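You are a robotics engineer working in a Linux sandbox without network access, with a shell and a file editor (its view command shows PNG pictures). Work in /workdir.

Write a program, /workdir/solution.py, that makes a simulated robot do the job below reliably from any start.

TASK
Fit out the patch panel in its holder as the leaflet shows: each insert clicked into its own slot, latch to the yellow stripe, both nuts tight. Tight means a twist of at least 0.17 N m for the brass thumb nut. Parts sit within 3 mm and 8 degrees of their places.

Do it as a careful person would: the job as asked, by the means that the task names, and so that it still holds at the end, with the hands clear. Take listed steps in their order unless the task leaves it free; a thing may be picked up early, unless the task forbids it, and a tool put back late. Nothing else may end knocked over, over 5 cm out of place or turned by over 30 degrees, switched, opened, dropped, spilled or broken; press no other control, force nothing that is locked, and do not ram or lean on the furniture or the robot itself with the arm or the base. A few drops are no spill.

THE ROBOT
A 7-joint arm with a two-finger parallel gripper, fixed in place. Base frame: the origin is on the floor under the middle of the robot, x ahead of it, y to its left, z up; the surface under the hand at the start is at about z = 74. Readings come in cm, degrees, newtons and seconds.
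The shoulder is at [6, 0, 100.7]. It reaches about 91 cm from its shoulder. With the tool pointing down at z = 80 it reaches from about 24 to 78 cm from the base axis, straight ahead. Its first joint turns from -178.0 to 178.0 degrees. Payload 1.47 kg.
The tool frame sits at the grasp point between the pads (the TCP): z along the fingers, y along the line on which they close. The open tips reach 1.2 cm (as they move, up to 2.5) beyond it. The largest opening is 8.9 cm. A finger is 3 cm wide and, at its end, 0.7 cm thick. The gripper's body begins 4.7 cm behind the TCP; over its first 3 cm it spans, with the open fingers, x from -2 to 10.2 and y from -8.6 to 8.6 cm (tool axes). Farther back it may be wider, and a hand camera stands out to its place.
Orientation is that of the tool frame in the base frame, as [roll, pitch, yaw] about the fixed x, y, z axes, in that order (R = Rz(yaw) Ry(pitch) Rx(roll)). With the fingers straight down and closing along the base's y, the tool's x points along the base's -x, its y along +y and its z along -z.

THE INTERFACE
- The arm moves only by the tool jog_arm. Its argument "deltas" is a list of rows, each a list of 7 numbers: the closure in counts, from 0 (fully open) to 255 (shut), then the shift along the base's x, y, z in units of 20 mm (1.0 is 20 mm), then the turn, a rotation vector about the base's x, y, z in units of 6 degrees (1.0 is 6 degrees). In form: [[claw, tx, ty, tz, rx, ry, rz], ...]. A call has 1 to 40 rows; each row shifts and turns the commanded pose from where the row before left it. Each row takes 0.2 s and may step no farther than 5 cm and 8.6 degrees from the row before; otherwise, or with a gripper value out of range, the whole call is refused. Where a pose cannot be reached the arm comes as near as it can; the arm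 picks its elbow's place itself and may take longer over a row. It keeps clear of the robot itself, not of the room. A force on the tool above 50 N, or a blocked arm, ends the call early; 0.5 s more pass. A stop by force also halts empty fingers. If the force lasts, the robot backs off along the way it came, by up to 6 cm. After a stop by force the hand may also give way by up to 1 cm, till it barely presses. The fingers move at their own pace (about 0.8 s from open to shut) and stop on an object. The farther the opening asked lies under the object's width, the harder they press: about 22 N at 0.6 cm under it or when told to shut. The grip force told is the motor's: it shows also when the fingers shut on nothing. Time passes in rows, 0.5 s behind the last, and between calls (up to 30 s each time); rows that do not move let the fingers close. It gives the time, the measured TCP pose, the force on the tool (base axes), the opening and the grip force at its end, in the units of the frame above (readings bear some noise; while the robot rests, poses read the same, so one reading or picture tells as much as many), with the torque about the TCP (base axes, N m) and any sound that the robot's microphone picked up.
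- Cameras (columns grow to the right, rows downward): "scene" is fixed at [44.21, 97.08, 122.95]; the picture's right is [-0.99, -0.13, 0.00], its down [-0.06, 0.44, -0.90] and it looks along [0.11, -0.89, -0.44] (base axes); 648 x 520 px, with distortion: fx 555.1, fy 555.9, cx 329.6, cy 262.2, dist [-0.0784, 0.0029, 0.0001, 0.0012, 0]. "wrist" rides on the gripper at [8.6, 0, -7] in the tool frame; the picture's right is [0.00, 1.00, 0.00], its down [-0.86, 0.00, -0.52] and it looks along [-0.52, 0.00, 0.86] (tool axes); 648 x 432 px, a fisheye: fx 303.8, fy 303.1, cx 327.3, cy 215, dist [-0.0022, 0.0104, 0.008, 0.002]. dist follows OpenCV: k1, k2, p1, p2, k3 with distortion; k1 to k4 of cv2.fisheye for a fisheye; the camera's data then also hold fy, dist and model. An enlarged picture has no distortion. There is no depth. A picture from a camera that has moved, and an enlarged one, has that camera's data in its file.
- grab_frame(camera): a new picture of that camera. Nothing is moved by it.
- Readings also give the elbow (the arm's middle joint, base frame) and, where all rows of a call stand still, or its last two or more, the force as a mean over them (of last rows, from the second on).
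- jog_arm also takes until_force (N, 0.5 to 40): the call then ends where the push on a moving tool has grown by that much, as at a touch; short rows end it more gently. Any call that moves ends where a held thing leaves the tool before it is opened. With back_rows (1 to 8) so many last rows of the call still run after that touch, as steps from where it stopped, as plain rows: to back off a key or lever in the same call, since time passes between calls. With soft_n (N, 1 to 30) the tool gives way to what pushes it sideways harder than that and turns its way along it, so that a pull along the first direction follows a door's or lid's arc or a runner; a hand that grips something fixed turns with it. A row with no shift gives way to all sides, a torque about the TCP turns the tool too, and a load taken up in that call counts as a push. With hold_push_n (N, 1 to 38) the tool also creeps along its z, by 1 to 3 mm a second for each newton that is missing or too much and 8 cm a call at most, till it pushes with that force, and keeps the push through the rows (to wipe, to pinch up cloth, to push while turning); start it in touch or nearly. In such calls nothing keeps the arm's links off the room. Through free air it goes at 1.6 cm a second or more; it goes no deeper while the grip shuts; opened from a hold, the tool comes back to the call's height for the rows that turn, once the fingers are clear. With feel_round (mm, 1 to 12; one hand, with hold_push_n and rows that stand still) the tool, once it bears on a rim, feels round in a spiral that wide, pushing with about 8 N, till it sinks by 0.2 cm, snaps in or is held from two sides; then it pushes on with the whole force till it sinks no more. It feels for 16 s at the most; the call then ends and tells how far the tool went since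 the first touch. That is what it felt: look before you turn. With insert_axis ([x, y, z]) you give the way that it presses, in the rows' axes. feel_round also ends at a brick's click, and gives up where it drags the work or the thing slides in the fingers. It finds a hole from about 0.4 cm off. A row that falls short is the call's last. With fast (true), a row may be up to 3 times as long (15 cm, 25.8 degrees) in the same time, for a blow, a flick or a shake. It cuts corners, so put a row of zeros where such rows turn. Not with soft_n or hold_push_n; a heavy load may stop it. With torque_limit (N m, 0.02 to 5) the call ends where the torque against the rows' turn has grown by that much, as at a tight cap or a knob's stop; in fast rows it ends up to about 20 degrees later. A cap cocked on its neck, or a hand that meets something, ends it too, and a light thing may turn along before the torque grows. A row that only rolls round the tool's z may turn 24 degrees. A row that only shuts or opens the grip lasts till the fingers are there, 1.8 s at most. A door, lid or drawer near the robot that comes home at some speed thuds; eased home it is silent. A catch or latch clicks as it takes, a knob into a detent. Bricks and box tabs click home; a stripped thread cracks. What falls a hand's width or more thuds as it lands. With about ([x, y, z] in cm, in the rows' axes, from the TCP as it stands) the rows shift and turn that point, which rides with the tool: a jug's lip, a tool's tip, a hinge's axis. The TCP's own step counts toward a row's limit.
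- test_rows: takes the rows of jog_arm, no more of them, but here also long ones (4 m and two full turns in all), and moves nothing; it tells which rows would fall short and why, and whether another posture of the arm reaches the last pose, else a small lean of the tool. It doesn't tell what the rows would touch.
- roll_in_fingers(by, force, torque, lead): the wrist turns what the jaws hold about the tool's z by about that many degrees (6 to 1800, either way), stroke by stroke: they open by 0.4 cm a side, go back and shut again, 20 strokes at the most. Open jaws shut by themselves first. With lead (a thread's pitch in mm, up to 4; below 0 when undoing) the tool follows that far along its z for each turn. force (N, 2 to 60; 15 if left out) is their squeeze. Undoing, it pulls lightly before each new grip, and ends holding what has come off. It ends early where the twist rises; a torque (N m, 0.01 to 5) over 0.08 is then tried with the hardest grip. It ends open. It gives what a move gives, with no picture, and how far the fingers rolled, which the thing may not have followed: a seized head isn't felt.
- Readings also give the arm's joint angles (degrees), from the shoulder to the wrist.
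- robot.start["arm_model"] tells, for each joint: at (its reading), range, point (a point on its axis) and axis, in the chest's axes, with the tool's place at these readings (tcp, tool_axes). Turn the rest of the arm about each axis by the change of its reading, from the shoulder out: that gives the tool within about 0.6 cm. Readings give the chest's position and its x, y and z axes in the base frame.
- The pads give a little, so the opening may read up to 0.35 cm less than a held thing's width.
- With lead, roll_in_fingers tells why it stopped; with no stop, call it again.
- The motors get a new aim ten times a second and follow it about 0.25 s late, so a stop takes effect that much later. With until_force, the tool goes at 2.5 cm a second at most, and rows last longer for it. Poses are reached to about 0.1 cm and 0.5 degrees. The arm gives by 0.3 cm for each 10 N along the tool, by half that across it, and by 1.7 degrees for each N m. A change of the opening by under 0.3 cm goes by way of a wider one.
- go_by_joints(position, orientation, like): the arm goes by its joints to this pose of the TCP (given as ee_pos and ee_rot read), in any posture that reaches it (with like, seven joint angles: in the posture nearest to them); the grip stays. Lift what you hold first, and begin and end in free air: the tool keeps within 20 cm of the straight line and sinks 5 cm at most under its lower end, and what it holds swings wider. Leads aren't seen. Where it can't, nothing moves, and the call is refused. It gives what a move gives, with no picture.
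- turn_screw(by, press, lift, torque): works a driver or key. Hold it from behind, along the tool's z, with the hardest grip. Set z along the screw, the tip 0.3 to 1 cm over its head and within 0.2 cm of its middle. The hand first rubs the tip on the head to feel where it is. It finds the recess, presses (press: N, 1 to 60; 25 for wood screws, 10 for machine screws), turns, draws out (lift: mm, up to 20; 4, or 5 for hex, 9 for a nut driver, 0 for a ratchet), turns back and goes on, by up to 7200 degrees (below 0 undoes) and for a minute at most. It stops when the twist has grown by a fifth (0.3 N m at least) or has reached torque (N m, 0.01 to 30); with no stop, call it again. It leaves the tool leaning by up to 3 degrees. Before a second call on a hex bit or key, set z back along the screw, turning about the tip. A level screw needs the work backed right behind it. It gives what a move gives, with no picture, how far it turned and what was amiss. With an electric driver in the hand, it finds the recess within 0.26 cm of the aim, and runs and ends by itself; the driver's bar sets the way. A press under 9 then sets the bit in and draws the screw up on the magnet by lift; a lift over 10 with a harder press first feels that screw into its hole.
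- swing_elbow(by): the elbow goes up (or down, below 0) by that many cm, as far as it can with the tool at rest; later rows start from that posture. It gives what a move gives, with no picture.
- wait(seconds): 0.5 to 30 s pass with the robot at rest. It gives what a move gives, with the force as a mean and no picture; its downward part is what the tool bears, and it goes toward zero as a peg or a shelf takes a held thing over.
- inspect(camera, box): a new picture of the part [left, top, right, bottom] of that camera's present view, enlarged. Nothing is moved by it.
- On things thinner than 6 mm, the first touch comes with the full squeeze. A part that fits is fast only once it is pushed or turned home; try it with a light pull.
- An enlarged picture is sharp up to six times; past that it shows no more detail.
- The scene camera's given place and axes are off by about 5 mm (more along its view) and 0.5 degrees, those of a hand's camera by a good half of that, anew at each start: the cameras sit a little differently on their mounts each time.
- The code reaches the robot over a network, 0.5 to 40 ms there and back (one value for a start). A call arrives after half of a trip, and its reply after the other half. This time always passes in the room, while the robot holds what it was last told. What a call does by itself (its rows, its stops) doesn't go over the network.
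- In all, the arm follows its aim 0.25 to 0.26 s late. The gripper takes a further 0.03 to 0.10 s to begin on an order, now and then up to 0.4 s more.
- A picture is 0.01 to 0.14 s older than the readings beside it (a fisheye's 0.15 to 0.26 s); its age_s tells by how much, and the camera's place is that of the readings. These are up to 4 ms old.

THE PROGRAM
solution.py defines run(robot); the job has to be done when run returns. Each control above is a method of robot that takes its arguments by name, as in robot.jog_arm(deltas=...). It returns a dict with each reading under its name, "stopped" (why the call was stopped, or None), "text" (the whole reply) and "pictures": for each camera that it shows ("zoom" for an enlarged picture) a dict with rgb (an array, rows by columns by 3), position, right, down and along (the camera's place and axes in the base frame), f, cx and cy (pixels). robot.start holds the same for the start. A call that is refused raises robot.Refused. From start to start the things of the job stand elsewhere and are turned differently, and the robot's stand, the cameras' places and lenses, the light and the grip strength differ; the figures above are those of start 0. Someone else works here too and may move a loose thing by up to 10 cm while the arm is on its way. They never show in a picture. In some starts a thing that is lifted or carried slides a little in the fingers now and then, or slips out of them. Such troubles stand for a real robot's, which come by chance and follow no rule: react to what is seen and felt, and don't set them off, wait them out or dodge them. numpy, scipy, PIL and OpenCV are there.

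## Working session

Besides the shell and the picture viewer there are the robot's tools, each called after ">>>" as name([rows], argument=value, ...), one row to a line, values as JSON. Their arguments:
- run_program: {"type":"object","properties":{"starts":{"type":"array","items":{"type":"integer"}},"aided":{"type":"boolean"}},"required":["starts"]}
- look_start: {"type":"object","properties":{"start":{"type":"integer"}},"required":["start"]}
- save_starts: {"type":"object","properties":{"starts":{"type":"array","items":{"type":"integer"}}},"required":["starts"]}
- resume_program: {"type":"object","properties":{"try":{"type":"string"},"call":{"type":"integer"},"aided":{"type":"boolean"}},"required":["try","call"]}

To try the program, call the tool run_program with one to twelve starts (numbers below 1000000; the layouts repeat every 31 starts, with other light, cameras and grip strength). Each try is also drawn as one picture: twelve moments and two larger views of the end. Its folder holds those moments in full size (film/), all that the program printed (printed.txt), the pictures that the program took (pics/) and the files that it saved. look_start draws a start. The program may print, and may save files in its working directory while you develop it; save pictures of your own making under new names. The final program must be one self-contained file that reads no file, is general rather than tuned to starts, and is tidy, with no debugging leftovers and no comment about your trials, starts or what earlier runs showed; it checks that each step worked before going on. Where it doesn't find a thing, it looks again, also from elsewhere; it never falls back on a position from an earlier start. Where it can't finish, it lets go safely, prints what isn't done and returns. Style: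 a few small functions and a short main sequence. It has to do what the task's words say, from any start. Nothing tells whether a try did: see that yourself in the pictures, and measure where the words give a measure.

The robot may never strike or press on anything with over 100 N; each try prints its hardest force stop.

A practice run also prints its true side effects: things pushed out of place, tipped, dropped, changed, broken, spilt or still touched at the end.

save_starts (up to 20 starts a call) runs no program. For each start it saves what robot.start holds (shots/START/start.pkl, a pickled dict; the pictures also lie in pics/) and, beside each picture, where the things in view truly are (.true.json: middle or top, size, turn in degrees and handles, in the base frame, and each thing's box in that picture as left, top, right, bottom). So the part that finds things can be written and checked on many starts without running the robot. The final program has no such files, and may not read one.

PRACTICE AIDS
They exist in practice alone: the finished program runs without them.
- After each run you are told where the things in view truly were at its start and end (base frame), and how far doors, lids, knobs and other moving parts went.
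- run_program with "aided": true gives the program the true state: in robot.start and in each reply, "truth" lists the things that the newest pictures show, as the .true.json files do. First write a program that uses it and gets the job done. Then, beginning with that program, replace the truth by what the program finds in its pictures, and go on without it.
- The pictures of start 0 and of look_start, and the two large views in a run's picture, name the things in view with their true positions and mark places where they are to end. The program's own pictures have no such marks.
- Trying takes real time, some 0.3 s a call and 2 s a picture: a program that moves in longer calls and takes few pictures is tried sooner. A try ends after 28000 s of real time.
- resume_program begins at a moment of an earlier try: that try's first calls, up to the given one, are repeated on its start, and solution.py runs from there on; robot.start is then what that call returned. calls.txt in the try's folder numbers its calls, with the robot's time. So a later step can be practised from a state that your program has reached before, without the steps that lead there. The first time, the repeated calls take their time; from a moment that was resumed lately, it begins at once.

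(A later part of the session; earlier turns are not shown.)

```bash
cd /workdir; cat src/a_geom.py src/b_view.py src/z_main.py src/y_debug.py
```

```text
"""Fits out the keystone patch panel as its leaflet shows.

The hand camera finds the panel and is calibrated on the panel's print. Parts are found by
fitting edge models to enlarged pictures. Each part is looked at again before it is gripped,
and the panel again before the part goes in. A part that slips is searched for, stood up and
fitted anew. Lengths are in cm, angles in degrees.
"""
from contextlib import suppress
from dataclasses import dataclass, replace
from functools import lru_cache
from itertools import combinations, product

import cv2
import numpy as np
from scipy import ndimage
from scipy.optimize import least_squares
from scipy.spatial.transform import Rotation

# The panel's frame lies in the middle of its top: x from slot 1 to slot 8, y to the stripe.
SLOT_X = 2.5 * np.arange(8) - 8.75
STUD_X = (-11.3, 11.3)
STUD_HEIGHT = 5.8
PANEL_HEIGHT = 2.2
STRIPE_END, STRIPE_NEAR, STRIPE_FAR = 10.0, 1.5, 1.9
# Each printed digit: its centroid from its slot's middle, and its area.
DIGITS = np.array([[0.034, -1.664, 0.19], [0.006, -1.676, 0.28], [0.006, -1.679, 0.26],
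                   [0.021, -1.671, 0.27], [-0.002, -1.668, 0.29], [-0.008, -1.672, 0.32],
                   [-0.013, -1.607, 0.21], [-0.008, -1.661, 0.32]])
TABLE_ABOUT = 74.0

# The leaflet: each part in its turn, and where it sits on the panel (x, z).
INSERTS = (("red jack", 4), ("yellow jack", 2), ("blue jack", 1), ("orange jack", 8),
           ("white jack", 6), ("green jack", 5), ("blank", 3), ("blank", 7))
STEPS = ([(name, SLOT_X[slot - 1], -0.9) for name, slot in INSERTS]
         + [("spacer", x, 0.0) for x in STUD_X] + [("bar", STUD_X[0], 3.6)]
         + [("nut", x, 4.6) for x in STUD_X])

# The robot.
SHOULDER = np.array([6.0, 0.0, 100.7])
ARM_LENGTH, WRIST_OFFSET, TOOL_LENGTH = 63.9, 7.6, 24.7
CAMERA = np.array([8.6, 0, -7.0])
TIP = 2.53
SHUT = 255


class Trouble(Exception):
    """A step did not work."""


# ---------------------------------------------------------------- poses

def pose(at=(0, 0, 0), yaw=0.0, pitch=0.0, roll=0.0):
    T = np.eye(4)
    T[:3, :3] = Rotation.from_euler("xyz", [roll, pitch, yaw], degrees=True).as_matrix()
    T[:3, 3] = at
    return T


def nudge(values):
    """The pose of a shift and a rotation vector."""
    T = pose(values[:3])
    T[:3, :3] = Rotation.from_rotvec(values[3:6], degrees=True).as_matrix()
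    return T


def inverse(T):
    return np.linalg.inv(T)


def place(T, points):
    return np.asarray(points, float) @ T[:3, :3].T + T[:3, 3]


def raised(T, by):
    return pose((0, 0, by)) @ T


def upright(T, z=None):
    """T without its tilt, and at that height if one is given."""
    return pose((*T[:2, 3], T[2, 3] if z is None else z), heading(T[:3, 0]))


def turn_of(T):
    return Rotation.from_matrix(T[:3, :3]).as_rotvec(degrees=True)


def heading(vector):
    return np.degrees(np.arctan2(vector[1], vector[0]))


def wrapped(angle):
    return (angle + 180) % 360 - 180


def unit(vectors):
    return vectors / (np.linalg.norm(vectors, axis=-1, keepdims=True) + 1e-9)


def apart(A, B):
    """How far two poses lie from each other, seen from above."""
    return np.linalg.norm(A[:2, 3] - B[:2, 3])


def sample(image, pixels):
    """The image's values at these pixels, interpolated."""
    grid = np.float32(pixels).reshape(-1, pixels.shape[-2], 2)
    values = cv2.remap(image, grid, None, cv2.INTER_LINEAR, borderMode=cv2.BORDER_REPLICATE)
    return values.reshape(pixels.shape[:-1] + image.shape[2:])


# ---------------------------------------------------------------- pictures

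class View:
    """A picture with its camera; `mount` corrects the camera's stated place."""

    def __init__(self, picture, mount=np.eye(4)):
        self.data = picture
        self.rgb = np.float32(picture["rgb"])
        self.stated = pose(picture["position"])
        axes = np.transpose([picture["right"], picture["down"], picture["along"]])
        self.stated[:3, :3] = Rotation.from_matrix(axes).as_matrix()
        self.camera = self.stated @ mount

    @property
    def eye(self):
        return self.camera[:3, 3]

    def project(self, points, camera=None):
        data = self.data
        local = place(inverse(self.camera if camera is None else camera), points)
        flat = local[..., :2] / np.maximum(local[..., 2:], 1e-3)
        if data.get("model") == "fisheye":
            radius = np.linalg.norm(flat, axis=-1, keepdims=True) + 1e-9
            angle = np.arctan(radius)
            flat *= angle * np.polyval([*data["dist"][::-1], 1], angle ** 2) / radius
        return flat * [data["f"], data.get("fy", data["f"])] + [data["cx"], data["cy"]]

    def ground(self, pixels, z):
        """Where the rays through these pixels of an enlarged picture meet the height z."""
        flat = (np.asarray(pixels, float) - [self.data["cx"], self.data["cy"]]) / self.data["f"]
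        rays = np.insert(flat, 2, 1, axis=-1) @ self.camera[:3, :3].T
        return self.eye + rays * (z - self.eye[2]) / np.minimum(rays[..., 2:], -1e-3)

    def shows(self, pixels, margin=3):
        size = np.array(self.rgb.shape[1::-1])
        return np.all((pixels >= margin) & (pixels < size - margin), axis=-1)

    def scale(self, point):
        """Pixels to the cm at that point."""
        return self.data["f"] / place(inverse(self.camera), point)[2]

    def flatten(self, frame, xs, ys):
        """The picture as it lies on a grid in that frame's plane, and where it is shown."""
        points = np.stack([*np.meshgrid(xs, ys), np.zeros((len(ys), len(xs)))], axis=-1)
        pixels = self.project(place(frame, points))
        return sample(self.rgb, pixels), self.shows(pixels)


def yellowness(rgb):
    return (np.minimum(rgb[..., 0], 1.3 * rgb[..., 1]) - rgb[..., 2]
            - 2 * np.maximum(rgb[..., 0] - 1.45 * rgb[..., 1], 0))


# ---------------------------------------------------------------- the job

def free_hand(cell):
    """Sets down what the hand holds, notes a part that has left it, and draws back."""
    arm = cell.arm
    if cell.held:
        cell.stray = set_down(cell) if arm.holding else let_go(cell)
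    elif arm.claw == SHUT:
        arm.grip(arm.width + SPARE)
    arm.move(within_reach(raised(arm.aim, max(cell.table + 13 - arm.aim[2, 3], 0))))


def persist(cell, name, x, z):
    """Fits one part; after a mishap it sets things right and tries again."""
    cell.arm.heard = ""
    for attempt in range(6):
        try:
            if attempt:
                free_hand(cell)
            if cell.stray:
                retrieve(cell, seats_for(name.split()[-1], x, z))
            return fit_part(cell, name, x, z)
        except Trouble as trouble:
            print(f"{name}: {trouble}")
    free_hand(cell)
    raise Trouble(f"the {name} could not be fitted")


def run(robot):
    arm, undone = Arm(robot), list(STEPS)
    try:
        cell = locate_panel(arm)
        cell.survey()
        for step in STEPS:
            if persist(cell, *step):
                undone.remove(step)
        cell.travel(cell.viewpoint(cell.panel[:3, 3], 34))
    except (Trouble, robot.Refused) as trouble:
        print(f"Stopped: {trouble}.")
    if undone:
        print(f"Not done: {', '.join(name for name, _, _ in undone)}.")

# ======== development only
import time as _time, pickle as _pickle
_LOG=[]; _G={'t0':_time.time(),'n':0,'truth':[], 'pics':[]}
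def _note(*a):
    line='%4d %5.0f '%(_G['n'],_G.get('t',0))+' '.join(str(np.round(x,2).tolist()) if isinstance(x,(np.ndarray,float)) else str(x) for x in a)
    open('log.txt','a').write(line+'\n')
class _Robot:
    def __init__(s,r): s.r=r; s.start=r.start; s.Refused=r.Refused
    def __getattr__(s,k):
        f=getattr(s.r,k)
        def call(**kw):
            if _time.time()-_G['t0']>3800 or _G["n"]>1500: raise RuntimeError('dev time limit')
            rep=f(**kw); _G['n']+=1; _G['t']=rep.get('time_s',_G.get('t',0))
            if rep.get('truth') is not None: _G['truth']=rep['truth']
            opts={a:b for a,b in kw.items() if a not in('deltas','camera','like')}
            open('calls.log','a').write('%d %.1f %s rows=%d %s pos=%s rot=%s F=%s Tz=%s w=%s J7=%s %s %s\n'%(_G['n'],_G['t'],k,len(kw.get('deltas',[])),opts,rep.get('ee_pos'),rep.get('ee_rot'),rep.get('mean force',rep.get('ft_force')),rep.get('ft_torque'),rep.get('width'),(rep.get('joint angles') or [0]*7)[6],rep.get('heard',''),rep.get('stopped') or ''))
            _held(rep)
            if kw.get('feel_round') or rep.get('stopped'): open('calls.log','a').write('      '+rep['text'].replace('\n',' | ')[:330]+'\n')
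            return rep
        return call
def _true(part):
    c=[t for t in _G['truth'] if 'centre' in t and (part.kind in t['name']) and (part.kind!='jack' or part.colour in t['name'])]
    if not c: return None
    mid=place(part.pose,(part.shape.hull.min(0)+part.shape.hull.max(0))/2)
    t=min(c,key=lambda t:np.linalg.norm(t['centre']-mid))
    return (mid-t['centre']).round(2).tolist(), round(float(wrapped(heading(part.pose[:3,0])-t.get('yaw',0))),1), 'tilt',t.get('tilt')
def _held(rep):
    c=_G.get('cell')
    if c and c.held and 'ee_rot' in rep and rep.get('truth'):
        T=pose(rep['ee_pos'],*rep['ee_rot'][::-1]); p=c.held.moved(T); r=_true(p)
        if r: open('calls.log','a').write('         held %s true-belief(tool)=%s yaw %s %s\n'%(p.name,(-np.array(r[0])@T[:3,:3]).round(2).tolist(),r[1],r[3]))
def _wrap(name,after=None,before=None,owner=None):
    g=globals(); f=getattr(owner,name) if owner else g[name]
    def w(*a,**k):
        if before: before(*a,**k)
        r=f(*a,**k)
        if after: after(r,*a,**k)
        return r
    setattr(owner,name,w) if owner else g.__setitem__(name,w)
def _uv(cell,p): return place(inverse(cell.panel),p.middle)[:2].round(1).tolist()
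def _pic(view):
    d=dict(view.data); d['rgb']=np.uint8(d['rgb']); return dict(pic=d,tool=view.tool,opening=view.opening,subject=view.subject)
def _keep(kind,cell,view,**more):
    _G['k']=_G.get('k',0)+1
    t=lambda p:p and (p.kind,p.pose,p.colour)
    _pickle.dump(dict(kind=kind,n=_G['n'],**_pic(view),mount=cell.arm.mount,panel=cell.panel,tint=cell.table_tint,truth=_G['truth'],stray=t(cell.stray),
        held=t(cell.held),fitted=list(map(t,cell.fitted)),loose=list(map(t,cell.loose)),first=list(map(t,cell.first_parts)),**more),open('v%04d_%03d_%s.pkl'%(_G['n'],_G['k'],kind),'wb'))
def _uvz(cell,x): return place(inverse(cell.panel),x).round(1).tolist()
def _zoomed(view,*a): _G['pics']=_G['pics'][-3:]+[view]
_wrap('zoom',_zoomed,owner=Arm)
_wrap('locate_panel',lambda c,arm:(_G.update(cell=c),_note('panel',c.panel[:3,3],float(heading(c.panel[:3,0])),'mount',arm.mount[:3,3],turn_of(arm.mount))))
_wrap('update',lambda r,c,v:_note('  sees',[(p.name,_uv(c,p),round(float(p.match),2),int(p.sure)) for p in r]),lambda c,v:_keep('look',c,v),owner=Cell)
_wrap('look_closely',lambda r,c,p,g:_note(' close look',p.name,'cost %.1f'%g.cost,'fits' if g.fits else 'moves',r and (r.middle-p.middle).round(2).tolist(),r and _true(r)))
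_wrap('close_on',lambda r,c,p,g:_note(' holds',p.name,c.arm.width,'of',float(g.width),c.held.pose[:3,3],'twist',c.arm.twist))
_wrap('set_down',lambda r,c:_note(' set down',_uvz(c,r.middle),'tilt',float(r.tilt),_true(r)))
_wrap('place_to_rest',lambda r,c:_note('  rest cost',float(r.cost),'lean',lean_and_yaw(r.pose)[0]))
_wrap('follow_panel',lambda r,v,p:_note(' panel moved',(inverse(p)@r)[:3,3],float(heading((inverse(p)@r)[:3,0])),len(panel_marks(v,r,.15))))
_wrap('bring_over',lambda r,c,s:_note(' over',r,place(inverse(c.panel@s)@c.arm.tool,c.held.pose[:3,3])))
_wrap('press',lambda r,c,s,*a,**k:_note('  press',a,bool(r),place(inverse(c.panel@s)@c.arm.tool,c.held.pose[:3,3]),c.arm.force,c.arm.heard))
_wrap('feel_for',lambda r,c:_note('  FELT',c.arm.force,c.arm.heard))
_wrap('tighten',lambda r,c,s:_note(' tight',r,float(lacking(c,s))))
_wrap('fit_part',None,lambda c,*s:_note('STEP',s[0],float(s[1])))
_wrap('free_hand',None,lambda c:_note('FREE HAND',c.held and c.held.name,c.arm.width))
_wrap('fit_freely',lambda r,pics,kind,points,guesses:([_keep('near',_G['cell'],e.view,points=points,guesses=guesses,result=r and r[0].pose) for e in pics],
    [_note('  FREE FIT',_uvz(_G['cell'],p.middle),'tilt %.0f m %.2f w %.0f'%(p.tilt,p.match,p.weight),len(pics),'views') for p in r[:1]]))
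_wrap('examine',lambda r,c,spots,*a:_note(' EX',_uvz(c,spots[0])[:2],r and r.name,r and _true(r)))
_wrap('__init__',lambda r,n,c,b:(_keep('again',c,n.view,before=_pic(b)),_note(' NEWS',_uvz(c,b.subject[0])[:2],[_uvz(c,s[0])[:2] for s in n.places(c.stray.kind!='bar')])),owner=News)
_wrap('best_grasp',lambda r,*a:_G.update(grasp=r))
_wrap('drag',lambda r,c,p:_note(' DRAGGED',_uvz(c,p.middle),'to',_uvz(c,r.middle),_true(r)))
_wrap('take',lambda r,c,p,g,o:_note(' TOOK cost',float(_G['grasp'].cost),'lean',lean_and_yaw(_G['grasp'].pose)[0]))
Trouble.__init__=lambda s,*a:_note('TROUBLE',*a)
_run=run
def run(robot):
    try: _run(_Robot(robot))
    finally: print('calls',_G['n'],'sim',_G.get('t'),'real',round(_time.time()-_G['t0']),'cpu',round(_time.process_time()),'MB',__import__('resource').getrusage(0).ru_maxrss//1024)
```

```bash
cd /workdir; cat src/c_parts.py src/d_panel.py
```

```text
# ---------------------------------------------------------------- the parts' shapes

SPACING = 0.12


def segment(a, b):
    """Points along an edge, each with the edge's direction; short edges get fewer."""
    a, b = np.array(a, float), np.array(b, float)
    length = np.linalg.norm(b - a)
    count = max(round(length * min(length, 1.1) / SPACING), 1)
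    steps = (np.arange(count)[:, None] + 0.5) / count
    return np.stack([a + steps * (b - a), np.tile(unit(b - a), (count, 1))], axis=1)


def circle(radius, z, x=0.0):
    angles = np.arange(0, 2 * np.pi, SPACING / radius)
    cos, sin = np.cos(angles), np.sin(angles)
    return np.stack([np.c_[x + radius * cos, radius * sin, z + 0 * cos],
                     np.c_[-sin, cos, 0 * cos]], axis=1)


def box(x, y, z):
    """A box's two corners; a single number is a half width."""
    return np.transpose([(-span, span) if np.isscalar(span) else span for span in (x, y, z)])


def corners(box):
    return np.array(list(product(*box.T)))


class Blocks:
    """A shape made of boxes."""

    def __init__(self, boxes, rings=()):
        self.boxes = np.array(boxes)
        self.hull = np.concatenate([corners(b) for b in boxes])
        edges = [segment(a, b) for block in boxes for a, b in combinations(corners(block), 2)
                 if np.sum(a != b) == 1]
        self.edges = np.concatenate(edges + list(rings))
        self.dots = self.edges[::4, 0]

    def outline(self, eye, every):
        """The edges that are seen from that point."""
        points = self.edges[::every, 0].T[:, None]
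        rays = eye[:, None, None] - points + 1e-9
        near = (self.boxes[:, 0].T[..., None] + 0.01 - points) / rays
        far = (self.boxes[:, 1].T[..., None] - 0.01 - points) / rays
        enter, leave = np.minimum(near, far).max(axis=0), np.maximum(near, far).min(axis=0)
        return self.edges[::every][~np.any((enter < leave) & (leave > 0), axis=0)]


class Discs:
    """A round shape: discs (radius, bottom, top) on the z axis, with a hole through them."""

    def __init__(self, hole, *discs):
        self.discs = np.array(discs)
        self.boxes = np.array([box(radius, radius, ends) for radius, *ends in discs])
        rims = np.concatenate([circle(radius, z) for radius, *ends in discs for z in ends])
        self.hull = rims[:, 0]
        self.edges = np.concatenate([rims, circle(hole, 0), circle(hole, discs[-1][2])])
        self.dots = np.concatenate([circle(radius, z)[::4, 0] for radius, low, high in discs
                                    for z in np.linspace(low, high, int(high - low) + 2)])

    def outline(self, eye, every):
        edges = [self.edges]
        for radius, low, high in self.discs[self.discs[:, 0] < np.hypot(*eye[:2])]:
            spread = np.arccos(radius / np.hypot(*eye[:2]))
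            for angle in np.arctan2(eye[1], eye[0]) + np.array([-spread, spread]):
                x, y = radius * np.cos(angle), radius * np.sin(angle)
                edges.append(segment((x, y, low), (x, y, high)))
        edges = np.concatenate(edges)[::every]
        points, rays = edges[:, :1], eye - edges[:, :1] + 1e-9
        ends = np.sort((self.discs[:, 1:] + (0.01, -0.01) - points[..., 2:]) / rays[..., 2:])
        nearest = -np.sum(points[..., :2] * rays[..., :2], -1) / np.sum(rays[..., :2] ** 2, -1)
        nearest = np.clip(nearest, ends[..., 0].clip(0), ends[..., 1])[..., None]
        radii = np.linalg.norm((points + nearest * rays)[..., :2], axis=-1)
        return edges[~np.any((radii < self.discs[:, 0] - 0.01) & (ends[..., 1] > 0), axis=1)]


# Each part stands on its origin; an insert's latch is at +y; the bar's origin is one hole.
NOSE = box(0.735, 0.815, (0, 0.9))
PORT = box(0.58, (-0.43, 0.35), (0, 0.2))
TEETH = [box(x, (y - 0.165, y + 0.165), (2.6, 3.3))
         for x in ((-0.83, -0.35), (0.35, 0.83)) for y in 0.41 * np.arange(-2, 3)]
SHAPES = {
    "jack": Blocks([NOSE, PORT, box(0.85, 1.05, (0.9, 2.6)), box(0.4, (1.05, 1.22), (0.9, 2.1)),
                    *TEETH]),
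    "blank": Blocks([NOSE, box(0.85, 1.05, (0.9, 1.2)), box(0.4, (1.05, 1.22), (0.9, 1.2)),
                     box(0.7, 0.6, (1.2, 2.5))]),
    "spacer": Discs(0.37, (0.7, 0, 3.6)),
    "nut": Discs(0.33, (0.6, 0, 0.5), (1.2, 0.5, 1.4)),
    "bar": Blocks([box((-1, 23.6), 0.7, (0, 1))], [circle(0.35, 1, x) for x in (0, 22.6)]),
}
INSERT, ROUND = ("jack", "blank"), ("spacer", "nut")
PANEL = Blocks([box(14.55, 3.45, (-PANEL_HEIGHT, -1.25)), box(13.35, 2.85, (-1.25, -0.55)),
                box(12.7, 2.2, (-0.55, 0))])
STUDS = Blocks([box((x - 0.3, x + 0.3), 0.3, (0, STUD_HEIGHT)) for x in STUD_X])
HAND = Blocks([box(5, 5, (-30, -15)), box(2.6, 5.2, (-15, -4.2)),
               box((2.6, 10.8), 1.5, (-10.5, -6.2)), box((-5.7, -2.6), 2.5, (-12, -8))])


def finger_boxes(opening):
    tip = np.interp(opening, (2.3, 3.7, 5.4, 8.9), (TIP, 2.46, 2.23, 1.24))
    return [box(x, np.sort(side * np.add((0, thick), opening / 2)), (tip - high, tip - low))
            for x, thick, low, high in ((1.5, 0.7, 0, 4.2), (0.85, 1.45, 0.95, 4.2),
                                        (1.5, 3, 4.2, 6.5), (1.5, 5, 5.8, 9)) for side in (1, -1)]


@lru_cache
def hand_shape(opening):
    """The wrist, the hand with its camera, and the fingers, in the tool's frame."""
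    return Blocks([*HAND.boxes, *finger_boxes(opening)])


@lru_cache
def between_pads(opening):
    return Blocks([box(1.5, opening / 2, (TIP - 4.2, TIP))])


def distances(shape, T, points):
    """How far each point lies from a shape at that pose; below 0 where it is inside."""
    local = place(inverse(T), points)[:, None]
    outside = np.maximum(shape.boxes[:, 0] - local, local - shape.boxes[:, 1])
    return np.min(np.linalg.norm(outside.clip(0), axis=-1) + outside.max(axis=-1).clip(None, 0), 1)


def gap(shape, T, points):
    return distances(shape, T, points).min(initial=10)


@dataclass(eq=False)
class Part:
    kind: str
    pose: np.ndarray
    colour: str = ""
    match: float = 0.0
    weight: float = 0.0
    sure: bool = False

    @property
    def name(self):
        return f"{self.colour} jack" if self.kind == "jack" else self.kind

    @property
    def shape(self):
        return SHAPES[self.kind]

    @property
    def hull(self):
        return place(self.pose, self.shape.hull)

    @property
    def middle(self):
        return place(self.pose, self.shape.hull.min(axis=0) + np.ptp(self.shape.hull, axis=0) / 2)

    @property
    def landmark(self):
        """The point by which the part is found: its middle, or the bar's hole."""
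        return place(self.pose, (0, 0, 0.5)) if self.kind == "bar" else self.middle

    @property
    def tilt(self):
        return np.degrees(np.arccos(np.clip(self.pose[2, 2], -1, 1)))

    def clear_of(self, others):
        return all(np.linalg.norm(self.middle - other.middle) > 1.3 for other in others)

    def moved(self, T):
        return replace(self, pose=T @ self.pose)

    def facing(self, direction):
        """The normal of the part's side that looks most nearly in that direction."""
        along = direction @ self.pose[:3, :3]
        keep = (1, 1, 0) if self.kind in ROUND else abs(along) == abs(along).max()
        return self.pose[:3, :3] @ unit(along * keep)


# ---------------------------------------------------------------- finding the parts

def drawn(view, kind, T, every=1):
    """A part's visible edges in the picture: their points, pixels and normals."""
    edges = SHAPES[kind].outline(place(inverse(T), view.eye), every)
    pixels = view.project(place(T, edges[:, 0]))
    along = view.project(place(T, edges[:, 0] + 0.01 * edges[:, 1])) - pixels
    keep = np.linalg.norm(along, axis=-1) > 0.003 * view.scale(T[:3, 3])
    return edges[keep, 0], pixels[keep], unit(along[keep, ::-1] * (-1, 1))


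class Edges:
    """The sharp edges that a picture shows round a point; soft shadows are left out."""

    def __init__(self, view, point, hidden=False):
        self.view, self.scale = view, view.scale(point)
        self.open = np.ones(view.rgb.shape[:2], np.float32) * np.logical_not(hidden)
        image, blur = np.log(view.rgb + 12), max(self.scale / 24, 0.9)
        image = cv2.GaussianBlur(image, (0, 0), blur) - cv2.GaussianBlur(image, (0, 0), 3 * blur)
        self.detail = image.mean(axis=-1) * self.open
        x, y = (cv2.Sobel(image, -1, *order) * blur / 2 for order in ((1, 0), (0, 1)))
        self.tensor = np.stack([x * x, x * y, y * y], axis=-1).mean(axis=2) * self.open[..., None]
        slack = np.ones((2 * round(0.05 * self.scale) + 1,) * 2)
        self.maps = np.zeros((12, *self.open.shape), np.int8)
        for layer, angle in zip(self.maps, np.arange(12) * np.pi / 12):
            strength = self.strength(self.tensor, np.float32([np.cos(angle), np.sin(angle)]))
            layer[:] = self.open * (100 * cv2.blur(cv2.dilate(strength, slack), (3, 3)) - 40)

    @staticmethod
    def across(tensor, normals):
        x, y = normals[..., 0], normals[..., 1]
        return tensor[..., 0] * x * x + 2 * tensor[..., 1] * x * y + tensor[..., 2] * y * y

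    def strength(self, tensor, normals):
        """From 0 to 1: how clearly an edge with that normal runs here."""
        across, whole = self.across(tensor, normals), tensor[..., 0] + tensor[..., 2]
        return (across / (whole + 1e-9)) ** 4 * across / (across + 0.05 ** 2)

    def scores(self, kind, T, offsets, every=2):
        """How well a part, or the bar's end, fits at T when shifted by each of the offsets."""
        points, pixels, normals = drawn(self.view, kind, T, every)
        bins = np.round(np.arctan2(*normals.T[::-1]) * 12 / np.pi).astype(int) % 12
        shifts = self.view.project(T[:3, 3] + offsets) - self.view.project(T[:3, 3])
        strides = (1, self.open.shape[1])
        cells = bins * self.open.size + np.round(pixels).astype(int) @ strides
        cells = cells[points[:, 0] < 3.5, None] + np.round(shifts).astype(int) @ strides
        return self.maps.take(cells, mode="clip").sum(axis=0) / 100

    def rate(self, kind, T):
        """How much of a part's edges shows, and their share in the direction that shows worst."""
        _, pixels, normals = drawn(self.view, kind, T)
        shown = self.view.shows(pixels) & (sample(self.open, pixels) > 0.5)
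        if shown.sum() < 30:
            return 0.0, 0.0
        pixels, normals = pixels[shown], normals[shown]
        rates = self.strength(sample(self.tensor, pixels), normals)
        shares = np.linalg.solve(normals.T @ normals + np.eye(2), normals.T * rates @ normals)
        return np.sum(rates - 0.3), np.linalg.eigvals(shares).real.min()

    def pull(self, kind, T, changed, reach):
        """How each changed pose moves a part's edges, and how far off the picture's edges lie."""
        points, pixels, normals = drawn(self.view, kind, T)
        steps = np.linspace(-reach, reach, 21) * self.view.scale(T[:3, 3])
        line = sample(self.tensor, pixels[:, None] + steps[:, None] * normals[:, None])
        clear = self.strength(line, normals[:, None]) * self.view.shows(pixels)[:, None]
        peaks = clear * self.across(line, normals[:, None]) ** 0.25
        best = (peaks * np.exp(-0.5 * (steps / steps[-1]) ** 2)).argmax(axis=1)
        weights = clear[np.arange(len(best)), best] * (best % 20 > 0) / (0.3 * steps[-1])
        shifts = [self.view.project(place(other, points)) - pixels for other in changed]
        return np.vstack([np.sum(np.multiply(shifts, normals), axis=-1), steps[best]]) * weights


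def refined(pictures, kind, T, moved, count, reaches):
    """Pulls a part's edges onto the pictures'; moved(T, x) makes `count` changes to T."""
    for reach in reaches:
        changed = [moved(T, 0.01 * x) for x in np.eye(count)]
        pulls = np.hstack([edges.pull(kind, T, changed, reach) for edges in pictures])
        slopes, misses, x = 100 * pulls[:-1], pulls[-1], np.zeros(count)
        for _ in range(6):
            trusted = slopes / (1 + (x @ slopes - misses) ** 2)
            x = np.linalg.solve(trusted @ slopes.T + 0.1 * np.eye(count), trusted @ misses)
        T = moved(T, x)
    return T


def on_table(T, x):
    """T shifted on the table and turned about its origin (x[2] in tens of degrees)."""
    return pose(T[:3, 3] + (x[0], x[1], 0), 10 * x[2]) @ pose(-T[:3, 3]) @ T


def silhouette(view, points, margin=0):
    """The pixels that a convex thing with these corners covers."""
    mask = np.zeros(view.rgb.shape[:2], np.uint8)
    pixels = np.int32(np.clip(view.project(points), -1e4, 1e4))
    cv2.fillConvexPoly(mask, cv2.convexHull(pixels), 1)
    return cv2.dilate(mask, np.ones((2 * int(margin) + 1,) * 2)) > 0


def tint(rgb):
    """Colour without brightness."""
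    values = np.log(rgb + 12)
    return values - values.mean(axis=-1, keepdims=True)


def colour_name(tints):
    """The colour of the more colourful half of these tints, taken against the table's."""
    if not len(tints):
        return ""
    strengths = np.linalg.norm(tints, axis=-1)
    red, green, blue = np.median(tints[strengths >= np.median(strengths)], axis=0)
    if np.linalg.norm((red, green, blue)) < 0.17:
        return "white" if np.median(strengths) > 0.04 else "grey"
    hue = heading((2 * red - green - blue, 3 ** 0.5 * (green - blue)))
    return min(HUES, key=lambda name: abs(wrapped(HUES[name] - hue)))


class Finder(Edges):
    """Finds the parts that are on the table in an enlarged picture."""

    def __init__(self, view, table, table_tint):
        self.table = table
        super().__init__(view, view.ground(np.divide(view.rgb.shape[1::-1], 2), table))
        self.tints = tint(cv2.GaussianBlur(view.rgb, (0, 0), 2)) - table_tint
        self.bare = np.linalg.norm(self.tints, axis=-1) < 0.04
        odd = cv2.morphologyEx(np.uint8(~self.bare), cv2.MORPH_CLOSE, np.ones((5, 5)))
        core = cv2.distanceTransform(odd, cv2.DIST_L2, 5) > 2.5 * self.scale
        near = cv2.distanceTransform(np.uint8(~core), cv2.DIST_L2, 5) < 3.4 * self.scale
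        self.clutter = cv2.dilate(odd * near, np.ones((9, 9))) > 0

    def search(self, kind, pixel):
        """For each yaw, the place around the pixel where that kind of part fits best."""
        offsets = 0.1 * np.array(list(product(range(-12, 13), range(-12, 13), [0])))
        height = 0.6 * SHAPES[kind].hull[:, 2].max()
        origin, found = self.view.ground(pixel, self.table + height) - (0, 0, height), []
        for yaw in SEARCH_YAWS[kind]:
            scores = self.scores(kind, pose(origin, yaw), offsets)
            found.append((scores.max(), pose(origin + offsets[scores.argmax()], yaw)))
        return sorted(found, key=lambda fit: -fit[0])

    def fit(self, kind, T):
        """The part of that kind that fits best near T."""
        if kind == "bar":
            T = max((T @ pose(yaw=turn) for turn in np.arange(-8, 8, 0.4)),
                    key=lambda T: self.rate(kind, T))
        part = Part(kind, refined([self], kind, T, on_table, 3, (0.25, 0.15, 0.1, 0.07)))
        part.weight, part.match = self.rate(kind, part.pose)
        part.colour = colour_name(self.tints[silhouette(self.view, part.hull)])
        return part

    def plausible(self, part):
        view = self.view
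        if part.kind == "bar":
            pixels = view.project(place(part.pose, [(0, 0, 1), (0.75, 0, 1), (-0.7, 0, 1)]))
            hole, *rim = sample(view.rgb, pixels).sum(axis=-1)
            whole = view.shows(pixels).all() and hole < 0.75 * min(rim)
        else:
            whole = view.shows(view.project(part.hull), 0).all()
        return whole and part.colour in COLOURS[part.kind] and part.match > LEAST_MATCH[part.kind]

    def explain(self, pixel):
        """The part that explains the edges around the pixel best, if any does."""
        fits = []
        for kind in SHAPES:
            for total, T in self.search(kind, pixel)[:{"jack": 6, "blank": 3}.get(kind, 1)]:
                if total > 8 and self.view.shows(self.view.project(T[:3, 3])):
                    fits.append(self.fit(kind, T))
        best = max(filter(self.plausible, fits), key=lambda part: part.weight, default=None)
        return self.latch_side(best) if best and best.kind in INSERT else best

    def latch_side(self, part):
        """The insert, turned so that its latch lies where a view from the side shows its ends."""
        def ends(T):
            points, pixels, normals = drawn(self.view, part.kind, T)
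            short = abs(points[:, 1] - 1.15) < 0.05
            pixels, normals = pixels[short, None], normals[short, None]
            steps = np.linspace(-0.06, 0.06, 9)[:, None] * self.scale
            across = self.across(sample(self.tensor, pixels + steps * normals), normals)
            return np.sqrt(abs(across)).max(axis=1).mean() + 0.005

        if abs(unit(place(inverse(part.pose), self.view.eye))[1]) > 0.08:
            return part
        turned = part.pose @ pose(yaw=180)
        lead = ends(part.pose) / ends(turned)
        return replace(part, pose=part.pose if lead > 1 else turned, sure=max(lead, 1 / lead) > 2)

    def could_see(self, part, hidden):
        """Whether a part, or the bar's end, would lie in plain view."""
        dots = part.shape.dots
        pixels = self.view.project(place(part.pose, dots[dots[:, 0] < 2]))
        return self.view.shows(pixels).all() and sample(np.float32(hidden), pixels).mean() < 0.3

    def clearest_spot(self, hidden, tried):
        """The small spot that has most edges all round, if there is one."""
        whole = self.tensor[..., :1] + self.tensor[..., 2:]
        edges = self.tensor / (whole + 0.06 ** 2) * (whole > 0.03 ** 2) * ~hidden[..., None]
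        small = cv2.resize(edges, None, fx=0.25, fy=0.25, interpolation=cv2.INTER_AREA)
        xx, xy, yy = cv2.split(cv2.GaussianBlur(small, (0, 0), 0.17 * self.scale))
        spots = ((xx + yy) / 2 - np.hypot((xx - yy) / 2, xy)) * (tried[::4, ::4] == 0)
        row, column = np.unravel_index(spots.argmax(), spots.shape)
        return 4 * np.array([column, row]) + 2 if spots.max() > 0.05 else None

    def parts(self, hidden, expected):
        """Tries the places where parts are expected, then each spot that stands out."""
        hints = [self.view.project(part.landmark) for part in expected]
        hidden, found = hidden | self.clutter, []
        tried = np.zeros(hidden.shape, np.uint8)
        for _ in range(25):
            pixel = hints.pop() if hints else self.clearest_spot(hidden, tried)
            if pixel is None:
                break
            part = self.explain(pixel)
            cv2.circle(tried, np.int32(pixel).tolist(), int(self.scale), 1, -1)
            if part and part.clear_of(found):
                hidden |= silhouette(self.view, part.hull, 0.2 * self.scale)
                found.append(part)
        return found


SEARCH_YAWS = {"jack": range(0, 180, 6), "blank": range(0, 180, 6), "spacer": [0], "nut": [0],
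               "bar": range(0, 360, 6)}
LEAST_MATCH = {"jack": 0.33, "blank": 0.41, "spacer": 0.4, "nut": 0.5, "bar": 0.4}
HUES = {"red": 3, "orange": 32, "yellow": 50, "green": 110, "blue": 220}
COLOURS = {"jack": ["white", *HUES], "blank": ["grey", "white"], "spacer": ["white"],
           "nut": ["yellow", "orange"], "bar": ["grey", "white"]}


# ---------------------------------------------------------------- the panel

def spot_panel(view, around, radius):
    """The pose that best fits a dark plate with a yellow stripe, and how well it fits."""
    step = 0.25
    grid = np.arange(-radius, radius, step)
    flat, shown = view.flatten(pose(around), grid, grid)
    flat = flat / np.median(flat[shown], axis=0) * shown[..., None] + ~shown[..., None]
    yellow = np.float32(np.clip(yellowness(flat), 0, 0.4))
    images = [cv2.morphologyEx(yellow, cv2.MORPH_TOPHAT, np.ones((7, 7))),
              np.float32(np.clip(flat[..., 2], 0.3, 1.0))]
    x, y = np.meshgrid(*[np.arange(-60, 61) * step] * 2)
    best = (-1.0, None)
    for yaw in np.arange(-180, 180, 3.0):
        u, v, _ = np.moveaxis(place(pose(yaw=-yaw), np.stack([x, y, 0 * x], axis=-1)), -1, 0)
        near = (abs(u) < 14) & (abs(v) < 4.5)
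        stripe = (abs(u) < STRIPE_END) & (abs(v - 1.7) < 0.3)
        plate = (abs(u) < 12.7) & (abs(v) < 2.2)
        score = 1.0
        for image, mark in zip(images, (stripe, ~plate)):
            mark = np.float32((mark - mark[near].mean()) * near)
            score = score * np.maximum(cv2.filter2D(image, -1, mark / mark[mark > 0].sum()), 0)
        row, column = np.unravel_index(score.argmax(), score.shape)
        if score.max() > best[0]:
            best = (score.max(), pose(np.add(around, (grid[column], grid[row], 0)), yaw))
    return best[1], best[0]


def blob_middle(values, xs, ys):
    """Centroid and area of the bright blob nearest to a patch's middle, if it stands free."""
    low, high = np.percentile(values, 25), np.percentile(values, 99.5)
    labels, count = ndimage.label(values > (low + high) / 2)
    if high < 1.5 * low + 10 or not count:
        return None
    x, y = np.meshgrid(xs, ys)
    distance = np.hypot(x - xs.mean(), y - ys.mean())
    blob = labels == labels.flat[np.where(labels, distance, 99).argmin()]
    if blob[[0, -1]].any() or blob[:, [0, -1]].any():
        return None
    return x[blob].mean(), y[blob].mean(), blob.sum() * (xs[1] - xs[0]) * (ys[1] - ys[0])


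def digit_marks(view, panel, reach):
    marks = []
    offsets = np.arange(-0.5 - reach, 0.5 + reach, 0.015)
    blur = 3 / view.scale(panel[:3, 3])  # a digit looks fatter from afar
    for slot, (dx, y, area) in zip(SLOT_X, DIGITS):
        flat, shown = view.flatten(panel, slot + dx + offsets, y + offsets)
        found = blob_middle(flat.min(axis=-1) * shown, slot + dx + offsets, y + offsets)
        if found and shown.mean() > 0.95 and 0.7 * area < found[2] < 1.3 * area + blur:
            marks += [((slot + dx, y), found[:2], axis) for axis in (0, 1)]
    return marks


def stripe_marks(view, panel, reach):
    marks = []
    middle, width = (STRIPE_NEAR + STRIPE_FAR) / 2, STRIPE_FAR - STRIPE_NEAR
    ys = middle + np.arange(-0.35 - reach, 0.35 + reach, 0.01)
    for x in np.arange(-9.0, 9.1, 1.5):
        flat, shown = view.flatten(panel, x + np.linspace(-0.3, 0.3, 9), ys)
        profile = yellowness(flat).mean(axis=1)
        yellow = ys[profile > (profile.min() + profile.max()) / 2]
        if shown.all() and np.ptp(profile) > 20 and abs(np.ptp(yellow) - width) < 0.07:
            marks.append(((x, middle), (x, yellow.mean()), 1))
    return marks


def panel_marks(view, panel, reach):
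    """The print as seen: (point on the panel, pixel, the panel's axis that it tells)."""
    marks = digit_marks(view, panel, reach) + stripe_marks(view, panel, reach)
    return [((*point, 0), view.project(place(panel, (*seen, 0))), axis)
            for point, seen, axis in marks]


def mark_errors(view, panel, marks):
    if not marks:
        return np.zeros(0)
    points, pixels, axes = map(np.array, zip(*marks))
    errors = place(inverse(panel), view.ground(pixels, panel[2, 3])) - points
    return errors[np.arange(len(axes)), axes]


def calibrate(views, panel):
    """The camera's mount error and the panel's pose that make all views agree."""
    def apply(x):
        for view in views:
            view.camera = view.stated @ nudge(x)
        return panel @ pose(x[6:9], x[9])

    def errors(x):
        moved = apply(x)
        found = [mark_errors(view, moved, m) / 0.015 for view, m in zip(views, marks)]
        return np.concatenate(found + [x[:6] / 0.5, x[8:9] / 0.5])

    x = np.zeros(10)
    for reach in (0.7, 0.3, 0.1):
        moved = apply(x)
        marks = [panel_marks(view, moved, reach) for view in views]
        x = least_squares(errors, x, loss="soft_l1").x
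    good = sum(len(m) >= 12 for m in marks)
    if good < 4 or np.median(abs(errors(x))) > 1.5:
        raise Trouble("the views of the panel do not agree")
    return nudge(x), apply(x)


def follow_panel(view, panel):
    """The panel's pose in this view; it has a little play in its holder."""
    def errors(x):
        return np.r_[mark_errors(view, panel @ pose((*x[:2], 0), x[2]), marks) / 0.015, x / 0.1]

    marks = panel_marks(view, panel, 0.15)
    x = least_squares(errors, np.zeros(3), loss="soft_l1").x
    return panel @ pose((*x[:2], 0), x[2])
```

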